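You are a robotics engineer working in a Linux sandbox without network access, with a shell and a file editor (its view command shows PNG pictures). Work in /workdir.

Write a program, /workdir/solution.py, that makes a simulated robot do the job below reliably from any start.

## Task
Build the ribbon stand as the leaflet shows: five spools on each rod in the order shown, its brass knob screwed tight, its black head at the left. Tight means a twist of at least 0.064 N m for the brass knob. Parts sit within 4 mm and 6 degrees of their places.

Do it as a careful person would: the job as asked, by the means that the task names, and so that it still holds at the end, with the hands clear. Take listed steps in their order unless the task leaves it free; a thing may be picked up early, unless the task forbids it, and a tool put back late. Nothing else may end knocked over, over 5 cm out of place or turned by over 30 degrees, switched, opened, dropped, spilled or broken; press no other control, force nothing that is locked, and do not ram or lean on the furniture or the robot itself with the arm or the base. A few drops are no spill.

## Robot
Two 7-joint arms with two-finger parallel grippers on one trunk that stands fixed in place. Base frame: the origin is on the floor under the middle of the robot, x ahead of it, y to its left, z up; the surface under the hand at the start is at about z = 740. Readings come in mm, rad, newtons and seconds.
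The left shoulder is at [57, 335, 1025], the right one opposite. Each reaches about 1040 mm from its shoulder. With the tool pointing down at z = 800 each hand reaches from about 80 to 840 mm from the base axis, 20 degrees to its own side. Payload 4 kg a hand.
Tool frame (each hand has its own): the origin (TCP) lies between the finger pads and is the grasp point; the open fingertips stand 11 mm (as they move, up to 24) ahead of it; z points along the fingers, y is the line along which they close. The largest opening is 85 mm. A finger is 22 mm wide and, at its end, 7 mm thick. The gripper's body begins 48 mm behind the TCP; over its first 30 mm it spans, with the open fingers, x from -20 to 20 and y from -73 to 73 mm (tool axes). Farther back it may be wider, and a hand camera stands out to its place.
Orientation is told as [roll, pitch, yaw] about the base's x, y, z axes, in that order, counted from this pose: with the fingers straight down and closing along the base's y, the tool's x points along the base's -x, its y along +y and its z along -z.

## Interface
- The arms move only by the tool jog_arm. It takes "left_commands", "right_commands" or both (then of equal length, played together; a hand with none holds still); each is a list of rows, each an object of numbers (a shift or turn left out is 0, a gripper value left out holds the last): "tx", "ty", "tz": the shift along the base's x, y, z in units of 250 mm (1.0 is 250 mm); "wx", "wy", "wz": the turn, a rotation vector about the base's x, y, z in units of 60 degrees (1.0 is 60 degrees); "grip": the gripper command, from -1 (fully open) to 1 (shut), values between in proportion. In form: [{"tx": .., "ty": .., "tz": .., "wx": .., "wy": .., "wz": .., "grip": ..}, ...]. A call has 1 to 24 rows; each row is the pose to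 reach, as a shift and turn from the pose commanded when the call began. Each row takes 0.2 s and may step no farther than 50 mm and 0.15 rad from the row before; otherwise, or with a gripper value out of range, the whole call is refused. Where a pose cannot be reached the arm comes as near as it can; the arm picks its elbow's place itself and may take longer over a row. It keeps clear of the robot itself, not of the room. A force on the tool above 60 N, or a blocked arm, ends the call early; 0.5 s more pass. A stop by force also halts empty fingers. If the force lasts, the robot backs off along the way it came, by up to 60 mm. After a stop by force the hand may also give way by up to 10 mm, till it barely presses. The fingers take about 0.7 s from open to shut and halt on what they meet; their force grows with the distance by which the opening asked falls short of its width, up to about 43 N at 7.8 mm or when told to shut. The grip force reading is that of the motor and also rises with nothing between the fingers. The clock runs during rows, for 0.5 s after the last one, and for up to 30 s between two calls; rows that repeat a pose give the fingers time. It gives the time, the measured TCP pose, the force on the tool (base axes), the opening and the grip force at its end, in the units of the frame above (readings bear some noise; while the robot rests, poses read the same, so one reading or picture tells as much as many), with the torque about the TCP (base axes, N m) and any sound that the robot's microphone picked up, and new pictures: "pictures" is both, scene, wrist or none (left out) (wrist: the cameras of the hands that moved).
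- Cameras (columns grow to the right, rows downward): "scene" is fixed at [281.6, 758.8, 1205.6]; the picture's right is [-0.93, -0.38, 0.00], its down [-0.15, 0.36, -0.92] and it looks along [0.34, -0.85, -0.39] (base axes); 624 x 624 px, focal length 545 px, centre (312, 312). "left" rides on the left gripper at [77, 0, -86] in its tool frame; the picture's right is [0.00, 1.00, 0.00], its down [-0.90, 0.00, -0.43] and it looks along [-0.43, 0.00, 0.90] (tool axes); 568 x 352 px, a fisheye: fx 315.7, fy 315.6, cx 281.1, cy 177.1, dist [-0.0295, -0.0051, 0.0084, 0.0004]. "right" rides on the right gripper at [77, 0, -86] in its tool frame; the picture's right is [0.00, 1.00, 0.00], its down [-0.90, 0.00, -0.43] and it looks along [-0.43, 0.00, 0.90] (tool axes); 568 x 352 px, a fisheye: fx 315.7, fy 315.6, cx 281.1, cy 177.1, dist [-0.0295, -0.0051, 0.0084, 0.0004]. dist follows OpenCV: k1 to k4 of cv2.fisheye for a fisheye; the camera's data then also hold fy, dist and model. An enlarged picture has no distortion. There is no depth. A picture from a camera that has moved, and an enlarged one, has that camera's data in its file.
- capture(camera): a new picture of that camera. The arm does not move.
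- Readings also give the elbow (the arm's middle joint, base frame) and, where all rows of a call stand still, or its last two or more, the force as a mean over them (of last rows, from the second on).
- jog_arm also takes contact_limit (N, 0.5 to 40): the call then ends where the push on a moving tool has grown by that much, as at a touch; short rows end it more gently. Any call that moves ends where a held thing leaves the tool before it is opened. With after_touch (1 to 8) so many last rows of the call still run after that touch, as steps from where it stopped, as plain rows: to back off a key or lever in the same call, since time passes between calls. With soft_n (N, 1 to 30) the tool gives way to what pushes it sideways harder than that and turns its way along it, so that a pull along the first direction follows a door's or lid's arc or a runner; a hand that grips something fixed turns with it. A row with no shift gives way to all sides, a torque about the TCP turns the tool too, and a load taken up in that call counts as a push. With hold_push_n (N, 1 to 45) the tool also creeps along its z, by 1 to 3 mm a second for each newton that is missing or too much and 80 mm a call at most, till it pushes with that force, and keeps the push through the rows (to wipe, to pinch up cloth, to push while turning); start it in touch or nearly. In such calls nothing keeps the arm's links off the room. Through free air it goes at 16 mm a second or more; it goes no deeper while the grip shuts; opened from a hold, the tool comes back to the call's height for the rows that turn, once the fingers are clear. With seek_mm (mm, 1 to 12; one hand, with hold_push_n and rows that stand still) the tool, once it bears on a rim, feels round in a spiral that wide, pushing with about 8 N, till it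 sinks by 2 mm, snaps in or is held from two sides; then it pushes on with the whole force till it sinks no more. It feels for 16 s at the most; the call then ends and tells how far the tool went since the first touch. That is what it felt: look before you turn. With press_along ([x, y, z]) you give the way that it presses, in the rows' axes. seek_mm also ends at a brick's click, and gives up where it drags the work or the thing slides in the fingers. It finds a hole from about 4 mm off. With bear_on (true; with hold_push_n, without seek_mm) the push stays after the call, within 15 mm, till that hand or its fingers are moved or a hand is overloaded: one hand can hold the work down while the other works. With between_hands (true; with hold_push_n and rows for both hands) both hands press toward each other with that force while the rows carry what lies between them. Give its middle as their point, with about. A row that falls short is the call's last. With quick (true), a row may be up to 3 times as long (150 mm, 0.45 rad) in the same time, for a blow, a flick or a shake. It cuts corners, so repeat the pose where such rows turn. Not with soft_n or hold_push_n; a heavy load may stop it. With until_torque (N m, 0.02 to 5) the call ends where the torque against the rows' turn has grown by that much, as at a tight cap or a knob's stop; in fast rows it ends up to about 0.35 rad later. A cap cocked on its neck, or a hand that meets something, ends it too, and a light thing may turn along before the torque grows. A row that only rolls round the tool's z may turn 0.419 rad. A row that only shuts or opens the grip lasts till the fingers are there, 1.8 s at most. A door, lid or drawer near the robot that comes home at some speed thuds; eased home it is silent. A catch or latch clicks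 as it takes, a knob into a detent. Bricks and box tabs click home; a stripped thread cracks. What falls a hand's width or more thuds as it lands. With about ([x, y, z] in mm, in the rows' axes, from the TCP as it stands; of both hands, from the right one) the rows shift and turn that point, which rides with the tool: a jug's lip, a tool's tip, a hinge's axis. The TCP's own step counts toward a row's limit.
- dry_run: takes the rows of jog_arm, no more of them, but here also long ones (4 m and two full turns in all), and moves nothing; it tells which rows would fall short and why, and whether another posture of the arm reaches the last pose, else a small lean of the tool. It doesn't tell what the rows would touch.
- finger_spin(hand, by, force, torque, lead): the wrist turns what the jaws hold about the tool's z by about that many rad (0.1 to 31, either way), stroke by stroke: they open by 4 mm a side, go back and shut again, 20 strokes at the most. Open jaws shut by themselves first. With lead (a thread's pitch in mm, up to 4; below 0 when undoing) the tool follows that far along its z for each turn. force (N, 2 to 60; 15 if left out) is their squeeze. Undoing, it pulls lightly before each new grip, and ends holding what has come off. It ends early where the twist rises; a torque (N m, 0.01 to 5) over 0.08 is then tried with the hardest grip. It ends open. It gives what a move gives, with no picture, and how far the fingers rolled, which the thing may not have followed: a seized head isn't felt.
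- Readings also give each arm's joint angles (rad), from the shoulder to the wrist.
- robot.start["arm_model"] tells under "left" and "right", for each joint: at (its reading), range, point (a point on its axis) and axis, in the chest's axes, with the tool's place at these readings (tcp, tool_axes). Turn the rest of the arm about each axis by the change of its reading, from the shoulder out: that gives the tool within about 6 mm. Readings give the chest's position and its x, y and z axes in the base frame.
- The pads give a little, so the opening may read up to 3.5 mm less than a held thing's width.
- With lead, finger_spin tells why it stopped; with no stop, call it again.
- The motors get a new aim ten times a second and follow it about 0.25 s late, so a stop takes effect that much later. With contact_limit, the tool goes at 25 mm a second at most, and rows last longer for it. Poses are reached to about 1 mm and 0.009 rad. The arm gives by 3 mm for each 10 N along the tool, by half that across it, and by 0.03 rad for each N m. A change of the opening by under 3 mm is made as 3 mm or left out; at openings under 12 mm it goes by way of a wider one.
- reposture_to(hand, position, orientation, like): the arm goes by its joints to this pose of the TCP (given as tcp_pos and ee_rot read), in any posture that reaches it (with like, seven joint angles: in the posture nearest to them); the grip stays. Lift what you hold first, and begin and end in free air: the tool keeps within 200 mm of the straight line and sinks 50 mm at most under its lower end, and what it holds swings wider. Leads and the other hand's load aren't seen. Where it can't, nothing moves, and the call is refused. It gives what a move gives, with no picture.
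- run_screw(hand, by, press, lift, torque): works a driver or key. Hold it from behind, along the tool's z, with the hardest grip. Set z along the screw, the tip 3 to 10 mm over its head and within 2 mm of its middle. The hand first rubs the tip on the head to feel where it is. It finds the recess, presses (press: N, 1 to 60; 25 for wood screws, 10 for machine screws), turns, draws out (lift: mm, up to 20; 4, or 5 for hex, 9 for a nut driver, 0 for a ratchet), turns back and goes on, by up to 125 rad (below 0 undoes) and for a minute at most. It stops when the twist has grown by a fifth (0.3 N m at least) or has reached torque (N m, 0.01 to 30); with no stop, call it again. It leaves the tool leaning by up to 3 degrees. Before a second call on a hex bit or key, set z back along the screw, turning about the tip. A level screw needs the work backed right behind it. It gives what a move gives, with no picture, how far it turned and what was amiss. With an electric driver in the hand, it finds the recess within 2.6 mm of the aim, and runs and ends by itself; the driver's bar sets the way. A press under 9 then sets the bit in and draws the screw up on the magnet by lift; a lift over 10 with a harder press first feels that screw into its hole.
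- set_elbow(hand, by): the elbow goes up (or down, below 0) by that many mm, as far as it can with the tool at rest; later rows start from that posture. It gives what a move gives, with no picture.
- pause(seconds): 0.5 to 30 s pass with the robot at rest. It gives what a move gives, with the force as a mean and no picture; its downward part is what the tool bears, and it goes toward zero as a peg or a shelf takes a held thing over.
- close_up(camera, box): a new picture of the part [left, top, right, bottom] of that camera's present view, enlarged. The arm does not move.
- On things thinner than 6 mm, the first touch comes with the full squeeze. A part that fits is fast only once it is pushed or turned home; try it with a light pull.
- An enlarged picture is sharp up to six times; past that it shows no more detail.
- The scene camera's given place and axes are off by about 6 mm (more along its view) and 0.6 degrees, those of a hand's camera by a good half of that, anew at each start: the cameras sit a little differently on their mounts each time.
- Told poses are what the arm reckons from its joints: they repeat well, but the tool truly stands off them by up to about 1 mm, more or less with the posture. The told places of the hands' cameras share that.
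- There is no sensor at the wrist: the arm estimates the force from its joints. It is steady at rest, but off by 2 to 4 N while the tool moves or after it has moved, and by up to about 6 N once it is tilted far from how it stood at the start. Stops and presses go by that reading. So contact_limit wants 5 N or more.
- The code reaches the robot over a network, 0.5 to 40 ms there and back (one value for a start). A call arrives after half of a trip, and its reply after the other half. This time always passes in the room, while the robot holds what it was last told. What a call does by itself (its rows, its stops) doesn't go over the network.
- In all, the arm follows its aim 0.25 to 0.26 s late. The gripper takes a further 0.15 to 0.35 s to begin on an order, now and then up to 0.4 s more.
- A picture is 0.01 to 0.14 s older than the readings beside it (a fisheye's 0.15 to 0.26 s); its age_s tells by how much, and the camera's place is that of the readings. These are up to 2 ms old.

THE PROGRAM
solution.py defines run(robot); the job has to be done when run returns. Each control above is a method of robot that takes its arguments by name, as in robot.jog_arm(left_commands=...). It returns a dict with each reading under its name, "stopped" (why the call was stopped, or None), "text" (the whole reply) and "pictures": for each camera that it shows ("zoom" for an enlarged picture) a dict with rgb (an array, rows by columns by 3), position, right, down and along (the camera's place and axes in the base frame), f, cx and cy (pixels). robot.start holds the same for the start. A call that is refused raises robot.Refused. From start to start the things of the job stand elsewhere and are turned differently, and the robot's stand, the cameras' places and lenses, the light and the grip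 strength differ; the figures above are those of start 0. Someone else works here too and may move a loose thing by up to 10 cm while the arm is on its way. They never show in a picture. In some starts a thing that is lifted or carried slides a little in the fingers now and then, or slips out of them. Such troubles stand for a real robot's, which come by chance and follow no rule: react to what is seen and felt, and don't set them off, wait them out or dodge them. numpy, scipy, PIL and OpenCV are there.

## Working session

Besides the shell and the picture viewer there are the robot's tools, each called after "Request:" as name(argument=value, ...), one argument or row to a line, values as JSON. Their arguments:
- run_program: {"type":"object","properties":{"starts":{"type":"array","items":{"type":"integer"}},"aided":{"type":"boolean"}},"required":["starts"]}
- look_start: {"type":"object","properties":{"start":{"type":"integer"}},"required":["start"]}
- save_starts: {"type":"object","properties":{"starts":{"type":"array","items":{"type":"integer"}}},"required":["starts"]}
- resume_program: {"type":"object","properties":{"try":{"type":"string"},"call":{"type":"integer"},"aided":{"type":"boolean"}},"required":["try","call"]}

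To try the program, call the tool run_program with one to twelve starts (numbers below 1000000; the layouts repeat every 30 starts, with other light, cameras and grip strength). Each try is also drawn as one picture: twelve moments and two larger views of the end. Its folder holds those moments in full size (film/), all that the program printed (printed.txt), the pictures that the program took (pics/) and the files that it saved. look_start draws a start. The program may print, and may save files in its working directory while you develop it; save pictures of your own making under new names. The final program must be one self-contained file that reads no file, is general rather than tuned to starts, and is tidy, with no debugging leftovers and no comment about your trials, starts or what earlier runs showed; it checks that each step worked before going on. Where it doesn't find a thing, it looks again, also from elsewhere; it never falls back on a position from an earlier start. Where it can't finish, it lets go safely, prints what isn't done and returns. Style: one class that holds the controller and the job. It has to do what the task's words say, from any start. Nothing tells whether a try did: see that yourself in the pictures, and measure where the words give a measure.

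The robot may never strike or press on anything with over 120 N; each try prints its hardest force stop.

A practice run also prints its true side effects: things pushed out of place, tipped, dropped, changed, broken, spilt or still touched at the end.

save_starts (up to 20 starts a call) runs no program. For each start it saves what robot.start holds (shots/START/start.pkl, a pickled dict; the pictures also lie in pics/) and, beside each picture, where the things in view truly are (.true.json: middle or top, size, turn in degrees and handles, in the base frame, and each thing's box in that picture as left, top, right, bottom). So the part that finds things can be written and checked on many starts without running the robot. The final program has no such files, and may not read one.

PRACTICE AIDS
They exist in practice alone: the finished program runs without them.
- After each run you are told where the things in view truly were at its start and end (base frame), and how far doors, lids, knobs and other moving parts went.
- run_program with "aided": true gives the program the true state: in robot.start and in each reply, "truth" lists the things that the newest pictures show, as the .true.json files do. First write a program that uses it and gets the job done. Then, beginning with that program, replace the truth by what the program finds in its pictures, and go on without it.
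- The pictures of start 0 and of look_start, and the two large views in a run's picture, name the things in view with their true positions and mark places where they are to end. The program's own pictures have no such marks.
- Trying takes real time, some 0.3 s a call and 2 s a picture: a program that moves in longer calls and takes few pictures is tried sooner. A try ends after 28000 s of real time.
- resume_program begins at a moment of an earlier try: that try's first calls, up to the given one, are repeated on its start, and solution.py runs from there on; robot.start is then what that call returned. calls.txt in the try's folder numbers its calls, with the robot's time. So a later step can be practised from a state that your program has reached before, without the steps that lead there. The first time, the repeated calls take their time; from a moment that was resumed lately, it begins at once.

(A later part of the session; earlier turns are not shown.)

```bash
cd /workdir && ls && wc -l src/*.py
```

```text
build.py
core.py
dev.py
e1.py
e10.py
e11.py
e2.py
e3.py
e4.py
e5.py
e6.py
e7.py
e8.py
e9.py
kin0.py
lg.py
lib0.py
mont.py
off.py
pics
plotl.py
rect.py
runs
shots
solution.py
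src
src_v1
start0
t.py
t1.py
t10.py
t2.py
t3.py
t4.py
t5.py
t6.py
t7.py
t8.py
t9.py
truth.py
v
  377 src/00_head.py
  138 src/10_eyes.py
  103 src/12_find.py
  127 src/15_arms.py
   85 src/20_plan.py
  366 src/30_job.py
 1196 total
```

```bash
cd /workdir && cat src/00_head.py src/10_eyes.py
```

```text
"""Builds the ribbon stand of the leaflet: two panels, two rods with five spools each, two knobs.

Lengths are in mm and poses are 4 x 4 matrices in the robot's base frame. A round part has its
origin in the middle of its underside and z along its axis. The base has its origin in the middle
of its top, x to the right and y to the rear; a panel has the same axes, with its origin between
the shoulders that rest on the base.
"""
from functools import lru_cache
from itertools import product
from types import SimpleNamespace

import cv2
import numpy as np
from scipy.ndimage import map_coordinates
from scipy.optimize import least_squares
from scipy.spatial.transform import Rotation

TABLE = 740.0
BENCH = ((330, 960), (-680, 620))
UP = np.array([0.0, 0.0, 1.0])
SIDE = {"left": 1, "right": -1}
UPPER_ARM, FOREARM, HAND = 421.0, 314.0, 310.0

# The leaflet: for each rod its name, the height and depth of its notches, and its spools from the head on.
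ROWS = [("front", (-40, 51), ("red", "orange", "yellow", "green", "teal")),
        ("rear", (40, 106), ("black", "blue", "purple", "pink", "white"))]

# Colours of the ribbons, as multiples of the mat's red, green and blue.
RIBBONS = {
    "red": (1.22, 0.42, 0.45), "orange": (1.34, 0.86, 0.54), "yellow": (1.32, 1.18, 0.56),
    "green": (0.54, 0.94, 0.53), "teal": (0.39, 0.88, 0.95), "black": (0.41, 0.39, 0.41),
    "blue": (0.46, 0.57, 1.12), "purple": (0.82, 0.46, 1.02), "pink": (1.32, 0.97, 1.15),
    "white": (1.33, 1.28, 1.35),
}


# ---- Poses

def pose(p=(0, 0, 0), turn=(0, 0, 0)):
    T = np.eye(4)
    T[:3, :3], T[:3, 3] = Rotation.from_rotvec(turn).as_matrix(), p
    return T


def yawed(x, y, z, yaw):
    return pose((x, y, z), (0, 0, yaw))


def aimed(p, tilt, bearing=0.0):
    """The tool at p, pointing down and tilted by so many degrees toward the bearing, where its camera is."""
    return yawed(*p, bearing) @ pose(turn=(0, -np.radians(tilt), 0)) @ pose(turn=(np.pi, 0, 0))


def raised(T, height):
    return pose(height * UP) @ T


def drawn_back(T, distance):
    return T @ pose(-distance * UP)


def apply(T, points):
    return np.asarray(points, float) @ np.swapaxes(T[..., :3, :3], -1, -2) + (
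        T[:3, 3] if T.ndim == 2 else T[..., None, :3, 3])


def inverse(T):
    return np.linalg.inv(T)


def turn_between(A, B):
    return Rotation.from_matrix(B[:3, :3] @ A[:3, :3].T).as_rotvec()


def length(v):
    return np.linalg.norm(v, axis=-1)


def apart(A, B):
    return length(A[..., :3, 3] - B[..., :3, 3])


def unit(v):
    return v / np.maximum(length(v), 1e-9)[..., None]


def heading(v):
    return np.arctan2(v[..., 1], v[..., 0])


def wrap(angle):
    return (angle + np.pi) % (2 * np.pi) - np.pi


def straight(A, B, pitch=40.0):
    """Poses on the straight way from A to B, without A."""
    turn = turn_between(A, B)
    count = int(max(apart(A, B) / pitch, length(turn) / 0.13)) + 1
    return [pose(A[:3, 3] + s * (B - A)[:3, 3], s * turn) @ pose(-A[:3, 3]) @ A
            for s in np.arange(1, count + 1) / count]


# ---- Shapes
# A solid is (pose, half sizes, round). An edge sample is (point, tangent, the normals of its two faces),
# a flank sample is (point on a cylinder's axis, axis, a radius).

def circle(radius, count=24):
    a = np.arange(count) * 2 * np.pi / count
    return radius * np.c_[np.cos(a), np.sin(a), 0 * a]


def rings(radii, z):
    return np.concatenate([circle(r, 16) + z * UP for r in radii])


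def grid(xs, ys, zs=0.0):
    return np.stack(np.meshgrid(xs, ys, zs, indexing="ij"), -1).reshape(-1, 3).astype(float)


def box(xs, ys, zs):
    span = np.array([xs, ys, zs], float)
    return pose(span.mean(1)), np.ptp(span, axis=1) / 2, False


def drum(radius, low, high):
    return box((-radius, radius), (-radius, radius), (low, high))[:2] + (True,)


def placed(T, solids):
    return [(T @ P, half, is_round) for P, half, is_round in solids]


def gap(solids, points, beyond=30.0):
    """Distance from each point to the nearest solid, below zero inside it, and no more than beyond."""
    flat = points.reshape(-1, 3)
    least = np.full(len(flat), beyond)
    x, y, z = np.ascontiguousarray(flat.T)
    for T, half, is_round in solids:
        mid, span = T[:3, 3], np.abs(T[:3, :3]) @ half + beyond
        near = np.flatnonzero(z < mid[2] + span[2])
        near = near[(np.abs(x[near] - mid[0]) < span[0]) & (np.abs(y[near] - mid[1]) < span[1])]
        if len(near):
            q = np.abs((flat[near] - mid) @ T[:3, :3])
            q = np.c_[length(q[:, :2]), q[:, 2]] - half[1:] if is_round else q - half
            least[near] = np.minimum(least[near], length(np.maximum(q, 0)) + np.minimum(q.max(1), 0))
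    return least.reshape(points.shape[:-1])


def skin(solids, pitch=11.0):
    """Points all over the surface of these solids."""
    points = []
    for T, half, is_round in solids:
        lattice = grid(*[np.linspace(-1, 1, int(2 * h / pitch) + 2) for h in half])
        lattice = lattice[np.abs(lattice).max(1) == 1]
        if is_round:
            lattice[:, :2] = unit(lattice[:, :2]) * np.abs(lattice[:, :2]).max(1, keepdims=True)
        points.append(apply(T, lattice * half))
    return np.concatenate(points)


def rim(radius, z, face=1, wall=True, count=32):
    out = circle(1, count)
    normal = 0 * out + face * UP
    return np.stack([radius * out + z * UP, np.cross(UP, out), normal, out if wall else normal], 1)


def line(a, b, first, second=None, pitch=4.0, inset=1.5):
    a, b = np.array(a, float), np.array(b, float)
    along = np.linspace(inset, length(b - a) - inset, max(2, int(length(b - a) / pitch)))
    return np.array([[a + s * unit(b - a), unit(b - a), first, first if second is None else second] for s in along])


def rectangle(x, y, half_x, half_y, z=0.0, face=1, wall=False, inset=1.5):
    corners = np.array([(1, -1, 0), (1, 1, 0), (-1, 1, 0), (-1, -1, 0)]) * (half_x, half_y, 0) + (x, y, z)
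    return np.concatenate([line(a, b, face * UP, np.cross(unit(b - a), UP) if wall else None, inset=inset)
                           for a, b in zip(corners, np.roll(corners, -1, 0))])


def shape(solids, edges=(), flanks=()):
    return SimpleNamespace(
        solids=solids, edges=np.concatenate([np.zeros((0, 4, 3)), *edges]),
        flanks=np.reshape([[z * UP, UP, (radius, 0, 0)] for radius, low, high, pitch in flanks
                           for z in np.arange(low, high, pitch)], (-1, 3, 3)))


def part(kind, name, T, *parts):
    """A thing of the job: its pose (None while it is missing), where it may be then, and what is mounted on it."""
    return SimpleNamespace(kind=kind, name=name, T=T, guesses=[], parts=list(parts))


def shape_of(thing):
    """A thing's shape, with all that is mounted on it."""
    own = SHAPES["white spool" if thing.name == "white" else thing.kind]
    whole = SimpleNamespace(**vars(own))
    for mounted in thing.parts:
        inner = shape_of(mounted)
        whole.solids = whole.solids + placed(mounted.T, inner.solids)
        for name in ("edges", "flanks"):
            samples = getattr(inner, name) @ mounted.T[:3, :3].T
            samples[:, 0] += mounted.T[:3, 3]
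            setattr(whole, name, np.concatenate([getattr(whole, name), samples]))
    return whole


def panel_shape():
    right = np.array([1.0, 0, 0])
    corners = np.array([(0, y, z) for y, z in (
        (-64, 0), (-64, 69), (-50.5, 69), (-47.5, 65), (-47.5, 44), (-32.5, 44), (-32.5, 65), (-29.5, 69),
        (-13.5, 69), (18, 123), (29.5, 123), (32.5, 119), (32.5, 99), (47.5, 99), (47.5, 119), (50.5, 123),
        (64, 123), (64, 0))])
    normals = np.cross(right, unit(np.diff(corners, axis=0)))
    faces = [line(a + 4.5 * s * right, b + 4.5 * s * right, s * right, n)
             for a, b, n in zip(corners, corners[1:], normals) for s in (-1, 1)]
    across = [line(c - 4.5 * right, c + 4.5 * right, m, n, pitch=1.5)
              for c, m, n in zip(corners[1:], normals, normals[1:])]
    blocks = [box((-4.5, 4.5), ys, zs) for ys, zs in (
        ((-64, 64), (0, 44)), ((-64, -48.5), (0, 69)), ((-31.5, 64), (0, 69)), ((18, 64), (0, 99)),
        ((18, 31.5), (0, 123)), ((48.5, 64), (0, 123)), ((-48, 48), (-16, 0)))]
    slope = pose((0, 14.3, 89), (-0.528, 0, 0)), np.array([4.5, 14, 31]), False
    return shape(blocks + [slope], faces + across)


def finger_edges(s):
    seen = unit(np.array([1, -0.3 * s, -1]))
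    return [line((x, s * y, -25), (x, s * y, 5), seen, pitch=2) for x, y in ((-11, 42.6), (11, 44), (11, 49.1))] + [
        line((-6, s * 42.6, 10.5), (6, s * 42.6, 10.5), seen, pitch=1),
        line((10.3, s * 43.1, 7.9), (10.3, s * 48.6, 7.9), seen, pitch=0.5, inset=0.5)]


def hand_solids(opening):
    """Body, camera, wrist and then the fingers with their linkage, in the tool's frame."""
    tip, w = 24 - 13 * (opening / 85) ** 2.6, opening / 2
    solids = [box((-22, 22), (-42, 42), (-130, -55)), box((-56, -20), (-25, 25), (-112, -68)),
              box((20, 105), (-20, 20), (-125, -88)), box((20, 95), (-48, 48), (-175, -135)),
              drum(47, -360, -130)]
    for s in (-1, 1):
        solids += [box((-11, 11), (s * w, s * (w + 7)), (tip - 38, tip)),
                   box((-9, 9), (s * (w + 5), s * (w + 13)), (tip - 40, tip - 14)),
                   box((-14, 14), (s * (w + 2), s * (w + 24)), (tip - 62, tip - 40)),
                   box((-20, 20), (s * 10, s * (56 + opening / 5)), (-100, tip - 60))]
    return solids


@lru_cache(maxsize=None)
def hand_skin(opening):
    solids = hand_solids(opening)
    points = skin(solids)
    return points[gap(solids, points) > -1]


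SLOTS = [(x, y, half) for x in (-67, 67) for y, half in ((25, 23.5), (-38, 10.5))]
SPOOL_RIMS = [rim(27, 22), rim(6, 22, wall=False, count=16)]
SHAPES = {
    "spool": shape([drum(27, 0, 22)], SPOOL_RIMS + [rim(21.5, 22, wall=False), rim(10.7, 22, wall=False, count=20)]),
    "white spool": shape([drum(27, 0, 22)], SPOOL_RIMS),
    "knob": shape([drum(12, 0, 3), drum(6.5, 3, 16), drum(13.8, 16, 27), drum(12.5, 27, 28)],
                  [rim(12.5, 28), rim(13.7, 16, -1), rim(12, 3), rim(12, 0, -1)], [(6.5, 5, 15, 3), (13.8, 17, 27, 2)]),
    "rod": shape([drum(19, 0, 12), drum(7, 12, 25), drum(12, 25, 28), drum(5, 28, 142), drum(3, 142, 152)],
                 [rim(18.6, 11.7), rim(18.8, 0.2, -1), rim(12, 28), rim(2.1, 152, count=12)],
                 [(19, 2, 11, 2), (5, 30, 140, 4), (2.9, 143, 150, 1.5)]),
    "base": shape([box((-95, 95), (-75, 75), (-18, 0))],
                  [rectangle(x, y, 5, half) for x, y, half in SLOTS]
                  + [rectangle(0, -62.3, 30, 8), rectangle(0, 0, 95, 75, inset=10),
                     rectangle(0, 0, 95, 75, -18, -1, wall=True, inset=10)]),
    "panel": panel_shape(),
    "groove": shape([box((-19, 19), (-60, 60), (-22, 8))]),
    "hand": shape([]),
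    "fingers": shape([], finger_edges(-1) + finger_edges(1)),
}


# ---- Looks

def ramp(value, low, high):
    return np.clip((value - low) / (high - low), 0, 1)


def trait(name, colours):
    red, blue = colours[..., 0], colours[..., 2]
    warmth = (red - blue) / (red + blue + 0.1)
    if name == "light":
        return np.minimum(colours.min(-1), 1.4)
    if name == "dark":
        return ramp(colours.max(-1), 0.8, 0.6) * ramp(np.abs(warmth), 0.2, 0.1)
    if name == "brass":
        return np.maximum(ramp(warmth, 0.04, 0.12), ramp(colours.min(-1), 1.15, 1.25))
    return ramp(warmth, -0.05, -0.2) if name == "blue" else ramp(warmth, 0.05, 0.13)


def on_panel(points, xs=(0,)):
    return np.array([(x, y, z + 22) for x in xs for y, z in points], float)


PANEL_WOOD = [(56, 116), (24, 116), (58, 92), (38, 92), (10, 92), (-22, 62), (-56, 62), (0, 62), (30, 62), (58, 62)]
PANEL_AIR = [(-12, 92), (-35, 92), (-58, 92), (0, 116), (-25, 116), (-56, 116), (74, 116), (74, 62), (-74, 62)]

# How each part can lie: its pose over the table, whether its yaw shows, the least score of a find, and the
# marks that it is found by, as (trait, weight, points over the table).
LIES = {
    "base": [(pose(18 * UP), True, 0.9, [
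        ("wood", 1, np.r_[grid([-84, -45, 0, 45, 84], [-40, 0, 35, 66], 18), grid([-84, -50, 50, 84], [-66], 18)]),
        ("wood", -0.7, np.r_[grid([-106, 106], [-60, -20, 20, 60], 18), grid([-80, -30, 30, 80], [-86, 86], 18)]),
        ("dark", 0.3, grid([-67, 67], [-38, 10, 25, 40], 18)),
        ("blue", 0.6, grid([-26, -13, 0, 13, 26], [-62], 18))])],
    "panel": [(pose(22 * UP), True, 0.7, [
        ("solid wood", 1, on_panel(PANEL_WOOD)), ("solid wood", -0.5, on_panel(PANEL_WOOD, (-16, 16))),
        ("solid wood", -0.5, on_panel(PANEL_AIR)), ("dark", 0.8, grid([-13, 13], [-50, -25, 0, 25, 50], 30)),
        ("dark", -0.4, grid([-13, 13], [-72, 72], 30))])],
    "spool": [(pose(), False, 0.4, [("light", 1, rings([8.3], 22)), ("light", -1, rings([0, 2.5], 22)),
                                    ("light", 0.5, rings([24], 22)), ("light", -0.5, rings([31], 22))])],
    "rod": [(pose(), False, 0.35, [("dark", 1, rings([11, 16], 10)), ("dark", -1, rings([24, 29], 10))])],
    "knob": [(pose(), False, 0.45, [("brass", 1, rings([4, 10], 28)), ("brass", -1, rings([22, 27], 28))])],
}


# ---- Grasps

def grasp(tool, width, opening, run_in, cost=0.0):
    """The tool's pose on a part, the width that it grips, its opening before and the length of its approach."""
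    return SimpleNamespace(tool=tool, width=width, opening=opening, run_in=run_in, cost=cost)


GRASPS = {
    "spool": [grasp(aimed((-4, 0, 25), 42), 53, 72, 55)],
    "knob": [grasp(aimed((0, 0, 32), 0), 27.5, 45, 40)],
    "panel": [grasp(aimed((0, 15, 91), tilt, np.pi / 2), 9, 30, 60, abs(tilt - 10) / 100)
              for tilt in range(-30, 51, 10)],
    "rod": [grasp(aimed((0, 0, 164), 0), 6, 30, 30), grasp(aimed((-8, 0, 166), 30), 6, 30, 30)],
    "loaded rod": [grasp(aimed((-4, 0, 90), tilt), 53, 72, 55, abs(tilt - 70) / 100) for tilt in (60, 70, 80, 88)],
    "base": [grasp(aimed((x, 25 - s * tilt / 4, 12 + tilt / 10), tilt, s * np.pi / 2), 23, 30, 45)
             for x in (-85.3, 85.3) for s in (-1, 1) for tilt in (0, 20)],
}

# The poses, in a part's own frame, in which it looks the same.
SPINS = np.array([yawed(0, 0, 0, np.radians(a)) for a in range(0, 360, 10)])
TURNS = {"spool": np.r_[SPINS, pose(22 * UP, (np.pi, 0, 0)) @ SPINS], "knob": SPINS, "rod": SPINS,
         "panel": SPINS[:1], "base": SPINS[:1]}

# Tool poses from which a hand camera has a good view of the origin.
LOOKOUTS = np.r_[SPINS @ aimed((-20, 0, 230), 10), SPINS @ aimed((-130, 0, 230), 40)]
CAMERA = np.array([[77.0, 0, -86]])
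PARKED = {hand: aimed((480, 520 * side, TABLE + 270), 10) for hand, side in SIDE.items()}


class RibbonStand:
    """The controller of both arms and their cameras, and the job."""

    class Setback(Exception):
        """A step didn't go as it should."""

    def __init__(self, robot):
        self.robot = robot
        self.reading = robot.start
        chest = pose(robot.start["chest position"])
        chest[:3, :3] = np.transpose(robot.start["chest axes"])
        self.shoulder = {hand: apply(chest, (60, 335 * side, 0)) for hand, side in SIDE.items()}
        self.mount = {hand: pose() for hand in SIDE}
        self.mat = {}
        names = [("base", "base"), *[(kind, kind) for kind in ("panel", "rod", "knob")] * 2,
                 *[("spool", colour) for colour in RIBBONS]]
        self.things = [part(kind, name, None) for kind, name in names]
        self.base, self.rod = self.things[0], None
        self.hand = "left"
        self.held = None

    def tool(self, hand):
        T = pose(self.reading[hand + "_tcp_pos"])
        T[:3, :3] = Rotation.from_euler("xyz", self.reading[hand + "_ee_rot"]).as_matrix() * (-1, 1, -1)
        return T

    def opening(self, hand):
        return self.reading[hand + "_width"]

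    def solids(self, *left_out):
        """All that is known to stand on the table."""
        return [solid for thing in self.things if thing.T is not None and not any(thing is t for t in left_out)
                for solid in placed(thing.T, shape_of(thing).solids)]

    # ---- Cameras

    def view(self, hand):
        """A hand camera's newest picture, with the fingers in front of it and its colours relative to the mat."""
        picture = self.reading["pictures"][hand]
        told = pose(picture["position"])
        told[:3, :3] = np.transpose([picture["right"], picture["down"], picture["along"]])
        view = SimpleNamespace(hand=hand, told=told, lens=picture, rgb=picture["rgb"].astype(np.float32),
                               tool=self.tool(hand), fingers=placed(self.tool(hand), hand_solids(self.opening(hand))[5:]))
        view.blind = np.zeros(view.rgb.shape[:2], np.uint8)
        load = self.held.thing if self.held and hand == self.hand else None
        for T, half, _ in view.fingers + (placed(load.T, shape_of(load).solids) if load else []):
            corners = apply(T, grid(*[(-h - 1, h + 1) for h in half]))
            cv2.fillConvexPoly(view.blind, cv2.convexHull(self.project(view, corners).astype(np.int32)), 1)
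        seen = self.sample(view, grid(np.arange(350, 850, 8), np.arange(-560, 520, 8), TABLE))
        seen = seen[np.isfinite(seen[:, 0])]
        if hand in self.mat:
            seen = seen[np.abs(unit(seen) - unit(self.mat[hand])).max(1) < 0.03]
        mat = np.median(seen, axis=0) if len(seen) > 20 else self.mat.get(hand, np.full(3, 170.0))
        self.mat.setdefault(hand, mat)
        view.rgb /= mat.astype(np.float32)
        return view

    def camera(self, view):
        return view.told @ self.mount[view.hand]

    def project(self, view, points):
        T, lens = self.camera(view), view.lens
        v = (points - T[:3, 3]) @ T[:3, :3]
        r = np.maximum(length(v[..., :2]), 1e-6)
        angle = np.minimum(np.arctan2(r, v[..., 2]), 1.4)
        spread = angle * np.polyval([*lens["dist"][::-1], 1], angle ** 2)
        return v[..., :2] * (spread / r)[..., None] * (lens["f"], lens["fy"]) + (lens["cx"] - 0.5, lens["cy"] - 0.5)

    @staticmethod
    def in_frame(view, pixels):
        return ((pixels > 2) & (pixels < np.array(view.blind.shape[::-1]) - 3)).all(-1)

    def sample(self, view, points):
        """The colours seen toward these points, NaN where the picture doesn't show them."""
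        pixels = self.project(view, points)
        seen = self.in_frame(view, pixels)
        seen[seen] = view.blind[tuple(np.rint(pixels[seen]).astype(int).T[::-1])] == 0
        colours = np.full(points.shape, np.nan, np.float32)
        colours[seen] = self.colours(view, pixels[seen])
        return colours

    @staticmethod
    def colours(view, pixels):
        at = np.moveaxis(pixels[..., ::-1], -1, 0)
        return np.stack([map_coordinates(view.rgb[..., c], at, order=1, mode="nearest") for c in range(3)], -1)

    # ---- Fitting a part's edges to pictures

    def visible_edges(self, view, form, T, others):
        """Points and tangents, in the part's frame, of the outlines and markings that this view shows."""
        eye = apply(inverse(T), self.camera(view)[:3, 3])
        first, second = np.einsum("nij,nj->in", form.edges[:, 2:], unit(eye - form.edges[:, 0]))
        marking = (form.edges[:, 2] == form.edges[:, 3]).all(1)
        shows = np.where(marking, first > 0.2, (first * second < 0) | (np.minimum(first, second) > 0.35))
        centre, axis, radius = form.flanks[:, 0], form.flanks[:, 1], length(form.flanks[:, 2])[:, None]
        aside = unit(np.cross(axis, eye - centre))
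        away = np.cross(aside, axis)
        sine = np.minimum(radius / ((eye - centre) * away).sum(1, keepdims=True), 1)
        edges = np.concatenate([form.edges[shows, :2]] + [
            np.stack([centre + radius * (sine * away + s * np.sqrt(1 - sine ** 2) * aside), axis], 1) for s in (-1, 1)])
        sight = unit(eye - edges[:, 0])
        keep = (np.abs((edges[:, 1] * sight).sum(1)) < 0.985) & self.in_frame(view, self.project(view, apply(T, edges[:, 0])))
        edges, sight = edges[keep], sight[keep]
        steps = np.minimum(np.r_[2:40:2, 40:260:4], length(eye - edges[:, 0])[:, None] - 25)
        rays = edges[:, None, 0] + sight[:, None] * steps[..., None]
        keep = gap(form.solids, rays, 2.0).min(1) > -0.5
        keep &= gap(list(others) + view.fingers * bool(form.solids), apply(T, rays), 2.0).min(1) > 0.5
        return edges[keep]

    def combs(self, models, T, steps, reach):
        """For each edge sample: the contrast on a line across it, how each step moves it there, its pixels per mm."""
        contrast, slope, scale = [], [], []
        for view, model in models:
            points = model[:, 0]
            pixels = self.project(view, apply(T, points))
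            along = unit(self.project(view, apply(T, points + 0.1 * model[:, 1])) - pixels)
            normal = along[:, ::-1] * (1, -1)
            comb = pixels[:, None] + np.arange(-reach - 0.75, reach + 0.8, 0.5)[:, None] * normal[:, None]
            colours = sum(self.colours(view, comb + s * along[:, None]) for s in (-0.6, 0.6)) / 2
            contrast.append(length(colours[:, 3:] - colours[:, :-3]))
            slope.append(np.transpose([((self.project(view, apply(T @ pose(*np.split(0.01 * step, 2)), points))
                                         - pixels) * normal).sum(1) * 100 for step in steps]))
            scale.append(view.lens["f"] / length(apply(T, points) - view.told[:3, 3]))
        return np.concatenate(contrast), np.concatenate(slope), np.concatenate(scale)

    @staticmethod
    def best_shift(contrast, slope, span):
        """Coarse search, over the three freedoms that show most, for the shift that meets the strongest edges."""
        moves = np.abs(slope).mean(0) * span
        tries = np.zeros((1, slope.shape[1]))
        for k in np.argsort(-moves)[:3]:
            count = int(min(moves[k] * 1.5, 7))
            values = span * np.arange(-count, count + 1) / max(count, 1)
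            tries = (tries[:, None] + values[:, None] * np.eye(slope.shape[1])[k]).reshape(-1, slope.shape[1])
        wide = 2 * int(moves.max() / 7) + 1
        contrast = cv2.blur(cv2.dilate(np.minimum(contrast, 0.35), np.ones((1, wide), np.uint8)), (3, 1))
        at = np.rint(2 * tries @ slope.T).astype(int) + contrast.shape[1] // 2
        inside = np.clip(at, 0, contrast.shape[1] - 1)
        met = contrast[np.arange(len(slope)), inside] * (at == inside)
        return tries[np.argmax(met.mean(1) * (1 - 0.03 * (tries ** 2).sum(1)))]

    def fit(self, views, form, T, slack, others=()):
        """Moves a shape till its edges lie on those of the pictures.

        slack tells how far off the pose may be, in mm and rad along and about the part's own axes. Returns
        the pose and the share of its visible edges that were found, or None if too few are in view.
        """
        steps = np.diag(slack)[np.flatnonzero(slack)]
        start, x = T, np.zeros(len(steps))
        for stage, (span, reach) in enumerate(((1, 40), (0.25, 12), (0, 3), (0, 2), (0, 2))):
            if stage in (0, 2):
                models = [(view, self.visible_edges(view, form, T, others)) for view in views]
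                models = [(view, model) for view, model in models if len(model) > 10]
            if not models:
                return start, None
            contrast, slope, scale = self.combs(models, T, steps, reach)
            if span:
                x = x + self.best_shift(contrast, slope, span)
            else:
                peak = contrast[:, 1:-1].argmax(1) + 1
                before, top, after = (contrast[np.arange(len(peak)), peak + k] for k in (-1, 0, 1))
                found = (top >= before) & (top >= after) & (top > 0.07)
                miss = peak / 2 - reach + 0.25 * (before - after) / np.minimum(before - 2 * top + after, -1e-6) * found
                allowed, change = np.maximum(1 if len(views) == 1 else 1.4, 0.5 * scale), 0 * x
                for width in (2.0, 1.0, 0.6, 0.6):
                    weight = found * np.minimum(top / 0.2, 1) / (1 + ((miss - slope @ change) / allowed / width) ** 2) ** 2
                    weighted = slope.T * weight / allowed ** 2
                    change = np.linalg.solve(weighted @ slope + np.eye(len(x)), weighted @ miss - x)
                x = x + change
            T = start @ pose(*np.split(x @ steps, 2))
        return T, np.mean(found & (np.abs(miss - slope @ change) < allowed))
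```

```bash
cd /workdir && cat src/12_find.py src/15_arms.py src/20_plan.py
```

```text
    # ---- Finding the parts

    def candidates(self, views, lie, area, count):
        """The poses in this area (x range, y range) that best meet the marks of a part that lies so."""
        rest, has_yaw, least, marks = lie
        cell = 3.0 if has_yaw else 2.0
        half = int(max(length(points[:, :2]).max() for _, _, points in marks) / cell) + 2
        xs, ys = (np.arange(low - half * cell, high + half * cell, cell) for low, high in area)
        layers = {}
        for z in {z for _, _, points in marks for z in points[:, 2]}:
            colours = np.array([self.sample(view, grid(xs, ys, TABLE + z)) for view in views])
            seen = np.isfinite(colours[..., 0])
            for name in {name for name, _, points in marks if z in points[:, 2]}:
                shown = trait(name, colours)
                fused = (np.where(seen, shown, 1).min(0) if name == "solid wood"
                         else np.nansum(shown, axis=0) / np.maximum(seen.sum(0), 1))
                fused = np.where(seen.any(0), fused, 1.0 if name == "light" else 0.3)
                layers[name, z] = fused.reshape(len(xs), len(ys)).astype(np.float32)
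        yaws = np.radians(np.arange(0, 360, 5)) if has_yaw else [0.0]
        scores = np.zeros((len(yaws), len(xs), len(ys)), np.float32)
        for score, yaw in zip(scores, yaws):
            kernels = {key: np.zeros((2 * half + 1, 2 * half + 1), np.float32) for key in layers}
            for name, weight, points in marks:
                cells = np.rint(apply(yawed(0, 0, 0, yaw), points)[:, :2] / cell).astype(int) + half
                for (i, j), z in zip(cells, points[:, 2]):
                    kernels[name, z][i, j] += weight / len(points)
            score += sum(cv2.filter2D(layers[key], -1, kernels[key]) for key in layers)
        best = np.pad(scores.max(0)[half:-half, half:-half], half)
        found = []
        while len(found) < count and best.max() > least:
            i, j = np.unravel_index(best.argmax(), best.shape)
            found.append(yawed(xs[i], ys[j], TABLE, yaws[scores[:, i, j].argmax()]) @ rest)
            cv2.circle(best, (int(j), int(i)), int(24 / cell), 0, -1)
        return found

    def ribbon(self, views, T):
        """The name of the colour that a spool's upper face shows, or None if it doesn't look like a spool."""
        names, shades = list(RIBBONS), np.array(list(RIBBONS.values()))
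        ring, rims = (np.concatenate([self.sample(view, apply(T, rings(radii, 22))) for view in views])
                      for radii in ([14, 18], [8.4, 24]))
        ring, rims = ring[np.isfinite(ring[:, 0])], rims[np.isfinite(rims[:, 0])]
        if min(len(ring), len(rims)) < 10:
            return None
        ring, rims = np.median(ring, axis=0), np.median(rims, axis=0)
        if rims.min() < 0.75 or rims.min() < 0.72 * rims.max():
            return None
        misses = 3 * length(unit(shades) - unit(ring)) + 0.5 * np.abs(shades.mean(1) / 1.3 - ring.mean() / rims.mean())
        return names[misses.argmin()]

    def calibrate(self, views):
        """Finds how the hand cameras sit on their mounts: from spools and slots in several views, and the fingers."""
        sights, marks, far, near = [], [], [], []
        for view in views:
            for T in self.candidates([view], LIES["spool"][0], BENCH, 12):
                T, share = self.fit([view], SHAPES["spool"], T, (3, 3, 0, 0, 0, 0))
                if share and share > 0.7 and self.ribbon([view], T):
                    sights.append((view, apply(T, 22 * UP), 22))
        for T in self.candidates(views, LIES["base"][0], BENCH, 1):
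            for view in views:
                seen, share = self.fit([view], SHAPES["base"], T, (8, 8, 4, 0, 0, 0.06))
                slots = apply(seen, [(x, y, 0) for x, y, _ in SLOTS])
                if share and share > 0.6:
                    sights += [(view, slot, 18) for slot in slots[np.isfinite(self.sample(view, slots)[:, 0])]]
        for view, point, height in sights:
            same = [k for k, mark in enumerate(marks) if length(mark - point) < 20]
            if not same:
                marks.append(np.r_[point[:2], TABLE + height])
            far.append((view, same[0] if same else len(marks) - 1, self.project(view, point)))
        marks = np.reshape(marks, (-1, 3))

        def misses(x):
            self.mount = {hand: pose(3 * v[:3], 0.006 * v[3:]) for hand, v in zip(SIDE, np.split(x[:12], 2))}
            points = marks + np.c_[x[12:].reshape(-1, 2), np.zeros(len(marks))]
            return np.concatenate([x[:12]] + [2 * (self.project(view, points[k]) - pixel) for view, k, pixel in far]
                                  + [2 * (self.project(view, pads) - pixels).ravel() for view, pads, pixels in near])

        x = least_squares(misses, np.zeros(12 + 2 * len(marks)), loss="soft_l1").x
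        misses(x)
        pads = grid([0], [-43, 43], [-20, 8])
        for view in views:
            T, share = self.fit([view], SHAPES["fingers"], view.tool, (3, 3, 3, 0, 0, 0))
            if share and share > 0.85:
                near.append((view, apply(view.tool, pads), self.project(view, apply(T, pads))))
        misses(least_squares(misses, x, loss="soft_l1").x)

    def detect(self, views):
        """Gives each missing thing the pose at which these views show it best, if they do."""
        for kind, lies in LIES.items():
            missing = [thing for thing in self.things if thing.kind == kind and thing.T is None]
            finds = []
            for lie in lies if missing and views else ():
                for T in self.candidates(views, lie, BENCH, 6 + 10 * (kind in ("spool", "knob"))):
                    name = self.ribbon(views, T) if kind == "spool" else kind
                    for thing in [thing for thing in missing if thing.name == name][:1]:
                        fitted, share = self.fit(views, shape_of(thing), T, (6, 6, 0, 0, 0, 0.1 * lie[1]))
                        if share and share > (0.3 if kind == "spool" else 0.45):
                            finds.append((share, name, fitted))
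            for _, name, T in sorted(finds, key=lambda find: -find[0]):
                thing = next((thing for thing in missing if thing.name == name and thing.T is None), None)
                taken = [t for t in self.things if t.T is not None and t.kind != "groove"]
                if thing and all(gap(placed(t.T, shape_of(t).solids), apply(T, 10 * UP)[None])[0] > 5 for t in taken):
                    thing.T = T

    # ---- Moving the arms

    def follow(self, ways, opening=None, look=False, **options):
        """Leads each hand through its poses, and tells whether that went without a stop."""
        rows = max(map(len, ways.values())) + 2 * look
        ways = {hand: way + way[-1:] * (rows - len(way)) for hand, way in ways.items()}
        for first in range(0, rows, 24):
            commands = {hand + "_commands": self.rows(self.tool(hand), way[first:first + 24], opening)
                        for hand, way in ways.items()}
            self.obey(self.robot.jog_arm, pictures="wrist" if look and first + 24 >= rows else "none",
                      **commands, **options)
            ends = [(self.tool(hand), way[:first + 24][-1]) for hand, way in ways.items()]
            if self.reading["stopped"] or any(apart(*end) > 12 or length(turn_between(*end)) > 0.05 for end in ends):
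                return False
        return True

    @staticmethod
    def rows(start, way, opening):
        rows, last = [], np.zeros(3)
        for T in way:
            turn = turn_between(start, T)
            last = min((turn, turn - 2 * np.pi * unit(turn)), key=lambda v: length(v - last))
            values = np.r_[(T - start)[:3, 3] / 250, last / np.radians(60)]
            rows.append(dict(zip(("tx", "ty", "tz", "wx", "wy", "wz"), values.tolist())))
            if opening is not None:
                rows[-1]["grip"] = float(np.clip(1 - 2 * opening / 85, -1, 1))
        return rows

    def obey(self, control, **arguments):
        """Calls one of the robot's controls and keeps track of what the hand holds."""
        try:
            self.reading = control(**arguments)
        except self.robot.Refused as refusal:
            raise self.Setback(f"the robot refused a move ({refusal})") from refusal
        if self.held:
            thing = self.held.thing
            thing.T = self.tool(self.hand) @ self.held.T
            if "left the tool" in (self.reading["stopped"] or "") or self.opening(self.hand) < self.held.grip.width - 4:
                self.held = None
                self.lose(thing)
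                raise self.Setback(f"the {thing.name} slipped out of the fingers")

    def glide(self, goal, pitch=40.0, **options):
        """The working hand goes straight to a pose. Tells whether it got there."""
        return self.follow({self.hand: straight(self.tool(self.hand), goal, pitch)}, **options)

    def set_opening(self, opening):
        self.follow({self.hand: [self.tool(self.hand)]}, opening)

    def twist(self, hand):
        """The hand's twist from straight out, counted on past half a turn as its joints are."""
        joints = self.reading[hand + "_joint angles"]
        about = -SIDE[hand] * (joints[4] + joints[6])
        return about + wrap(self.posture(hand, self.tool(hand))[2] - about)

    def within_reach(self, hand, T):
        """This pose, shifted level so that the arm is neither stretched out nor has its elbow over the shoulder."""
        wrist = self.posture(hand, T)[0]
        near = max(300, 100 + np.sqrt(max(FOREARM ** 2 - (408 - wrist[2]) ** 2, 0)))
        far = np.sqrt(max(724 ** 2 - wrist[2] ** 2, 1))
        return pose(wrist * (1, 1, 0) * (np.clip(length(wrist[:2]), near, far) / length(wrist[:2]) - 1)) @ T

    def way(self, hand, goal, height):
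        """Poses that lead straight up or down to a height, across at that height, and on to the goal."""
        start = self.tool(hand)
        (wrist, lean, _), (last_wrist, last_lean, last_twist) = self.posture(hand, start), self.posture(hand, goal)
        first = np.r_[start[:2, 3], height, lean, heading(wrist) + self.twist(hand)]
        last = np.r_[goal[:2, 3], height, last_lean, heading(last_wrist) + last_twist]
        count = int(max(length((last - first)[:2]) / 38, length((last - first)[3:]) / 0.125)) + 2
        corners = [start, *[self.within_reach(hand, pose(v[:3], v[3:6]) @ aimed((0, 0, 0), 0, v[6]))
                            for v in np.linspace(first, last, count)], goal]
        return [T for A, B in zip(corners, corners[1:]) if apart(A, B) > 1 or length(turn_between(A, B)) > 0.01
                for T in straight(A, B, 45)] + [goal]

    def clear_way(self, goal, opening):
        """The lowest way to the goal that leaves room round the hand and its load; an empty hand stays high."""
        start, solids = self.tool(self.hand), self.solids(self.held and self.held.thing)
        points = hand_skin(round(max(opening or 0, self.opening(self.hand))))
        if self.held:
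            points = np.r_[points, apply(self.held.T, skin(shape_of(self.held.thing).solids))]
        wanted = min(18, self.room([start, goal], points, solids) - 1)
        lowest = (min if self.held else max)(start[2, 3], goal[2, 3])
        if not self.held and length((goal - start)[:2, 3]) > 80:
            lowest = max(lowest, TABLE + 200)
        best = -np.inf, None
        for height in np.arange(lowest, max(lowest, TABLE + 380) + 1, 25):
            way = self.way(self.hand, goal, height)
            dense = [T for A, B in zip([start] + way, way) for T in straight(A, B, 14)]
            room = self.room(dense, points, solids)
            if room >= wanted:
                return way
            best = max(best, (room, way), key=lambda option: option[0])
        return best[1]

    def travel(self, goal, opening=None, look=False):
        """Brings the working hand to a pose in free air, if need be in a new posture, and returns its view."""
        for attempt in range(3):
            if attempt == 2:
                self.start_afresh(goal)
            elif attempt == 1 or abs(self.reading[self.hand + "_joint angles"][2]) > 1.1:
                self.obey(self.robot.set_elbow, hand=self.hand, by=200)
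            if self.follow({self.hand: self.clear_way(goal, opening)}, opening, look):
                return self.view(self.hand) if look else None
            if self.reading["stopped"]:
                raise self.Setback(f"the {self.hand} hand met something on its way")
        raise self.Setback(f"the {self.hand} arm doesn't get there")

    def start_afresh(self, goal):
        """Lifts the hand high over the table and gives the arm its natural posture for the goal."""
        hand, side = self.hand, SIDE[self.hand]
        height = TABLE + 330
        self.glide(raised(self.tool(hand), height - self.tool(hand)[2, 3]))
        T = self.within_reach(hand, raised(goal, height - goal[2, 3]))
        wrist, _, twist = self.posture(hand, T)
        angles = Rotation.from_matrix(T[:3, :3] * (-1, 1, -1)).as_euler("xyz")
        self.obey(self.robot.reposture_to, hand=hand, position=T[:3, 3].tolist(), orientation=angles.tolist(),
                  like=[float(-side * heading(wrist)), 0.5, 0, 1.4, 0, 1.2, float(-side * twist)])

    def park(self):
        if apart(self.tool(self.hand), PARKED[self.hand]) > 10:
            self.travel(PARKED[self.hand])

    def use(self, hand):
        if hand != self.hand:
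            self.park()
            self.hand = hand

    # ---- Reach and room

    def posture(self, hand, tools):
        """For tool poses: the wrist's place from the shoulder, the tool's lean, and its twist from straight out."""
        along, across = tools[..., :3, 2], tools[..., :3, 0]
        wrist = tools[..., :3, 3] - HAND * along - self.shoulder[hand]
        lean = unit(np.cross(-UP, along)) * np.arccos(np.clip(-along[..., 2], -1, 1))[..., None]
        level = Rotation.from_rotvec(-lean.reshape(-1, 3)).apply(across.reshape(-1, 3)).reshape(across.shape)
        return wrist, lean, wrap(heading(level) - heading(wrist))

    def strain(self, hand, tools):
        """How hard these poses are for the arm with its elbow up: 0 is easy, over 1 is out of reach."""
        wrist, _, twist = self.posture(hand, tools)
        reach, out = length(wrist), unit(wrist)
        cosine = np.clip((FOREARM ** 2 + reach ** 2 - UPPER_ARM ** 2) / (2 * FOREARM * reach), -1, 1)[..., None]
        forearm = cosine * out + np.sqrt(1 - cosine ** 2) * unit(out * out[..., 2:] - UP)
        bend = np.arccos(np.clip((forearm * tools[..., :3, 2]).sum(-1), -1, 1))
        elbow_out = ((wrist - FOREARM * forearm)[..., :2] * unit(wrist[..., :2])).sum(-1)
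        return np.max([(reach - 560) / 165, (480 - reach) / 170, (240 - elbow_out) / 150, (bend - 1.3) / 0.6,
                       (0.8 - bend) / 0.9, np.abs(twist) / 2.8, (250 - wrist[..., 0]) / 130], axis=0)

    @staticmethod
    def room(tools, points, solids):
        """The least gap that these points, riding with the tool through these poses, leave to solids and table."""
        points = apply(np.asarray(tools), points).reshape(-1, 3)
        return min(gap(solids, points[points[:, 2] < TABLE + 210]).min(initial=30), 6 * (points[:, 2].min() - TABLE))

    def easiest(self, hand, grip, poses, rise, solids):
        """Of these poses of a part the one that is best held with this grasp, as (cost, pose).

        The hand has to get there, open, along its fingers, and with the part from so far above.
        """
        tools = poses @ grip.tool
        backs = np.stack([drawn_back(tools, d) for d in np.linspace(0, grip.run_in, 4)], 1)
        lifts = np.stack([raised(tools, h) for h in np.linspace(0, rise, int(rise / 25) + 2)], 1)
        strains = self.strain(hand, np.concatenate([backs, lifts], 1)).max(1)
        best = np.inf, None
        for k in np.argsort(strains):
            if strains[k] > 1 or strains[k] ** 2 >= best[0]:
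                break
            room = min(self.room(backs[k], hand_skin(grip.opening), solids),
                       self.room(lifts[k], hand_skin(grip.width), solids))
            cost = strains[k] ** 2 + max(0, 1 - room / 20)
            if room > 4 and cost < best[0]:
                best = cost, poses[k]
        return best

    @staticmethod
    def grips(thing):
        """The grasps that suit a thing as it is now. The base is taken through a free slot or by a panel."""
        if thing.kind == "base":
            panels = [mounted.T for mounted in thing.parts if mounted.kind == "panel"]
            return ([grip for grip in GRASPS["base"] if all(apart(grip.tool, T) > 60 for T in panels)]
                    + [SimpleNamespace(**{**vars(grip), "tool": T @ grip.tool}) for T in panels for grip in GRASPS["panel"]])
        return GRASPS["loaded rod" if any(mounted.kind == "knob" for mounted in thing.parts) else thing.kind]

    def plan(self, things, goal, rise, grips=None):
        """The best hand and grasp to bring one of these things to a pose from so far above, or None."""
        best = None
        for thing in things:
            solids, turns = self.solids(thing), TURNS[thing.kind]
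            for hand, grip in product(SIDE, grips or self.grips(thing)):
                second, end = self.easiest(hand, grip, goal @ turns, rise, solids)
                if end is not None:
                    first, start = self.easiest(hand, grip, thing.T @ turns, min(rise, 40), solids)
                    cost = first + second + grip.cost + 0.2 * (hand != self.hand)
                    if start is not None and (best is None or cost < best.cost):
                        best = SimpleNamespace(cost=cost, thing=thing, hand=hand, grip=grip, start=start, goal=end)
        return best

    def free_places(self, thing):
        """Poses in which a thing could stand clear of all others, the nearest first. The base has to slide there."""
        sliding, start = thing.kind == "base", thing.T
        solids, outline = self.solids(thing), skin(shape_of(thing).solids)
        if sliding:
            places = [pose((x, y, 0)) @ start @ yawed(0, 0, 0, yaw)
                      for x, y, yaw in grid(np.arange(-150, 91, 30), np.arange(-120, 121, 40), np.arange(-4, 5) * 0.35)]
        else:
            places = [pose(p) for p in grid(np.arange(430, 740, 40), np.arange(-400, 401, 40), TABLE)]
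        wanted = min(8, gap(solids, apply(start, outline)).min() - 1) if sliding else 28
        for T in sorted(places, key=lambda T: apart(start, T) + 100 * sliding * length(turn_between(start, T))):
            passed = straight(start, T, 15) if sliding else [T]
            if 430 <= T[0, 3] < 740 and gap(solids, apply(np.array(passed), outline)).min() > wanted:
                yield T
```

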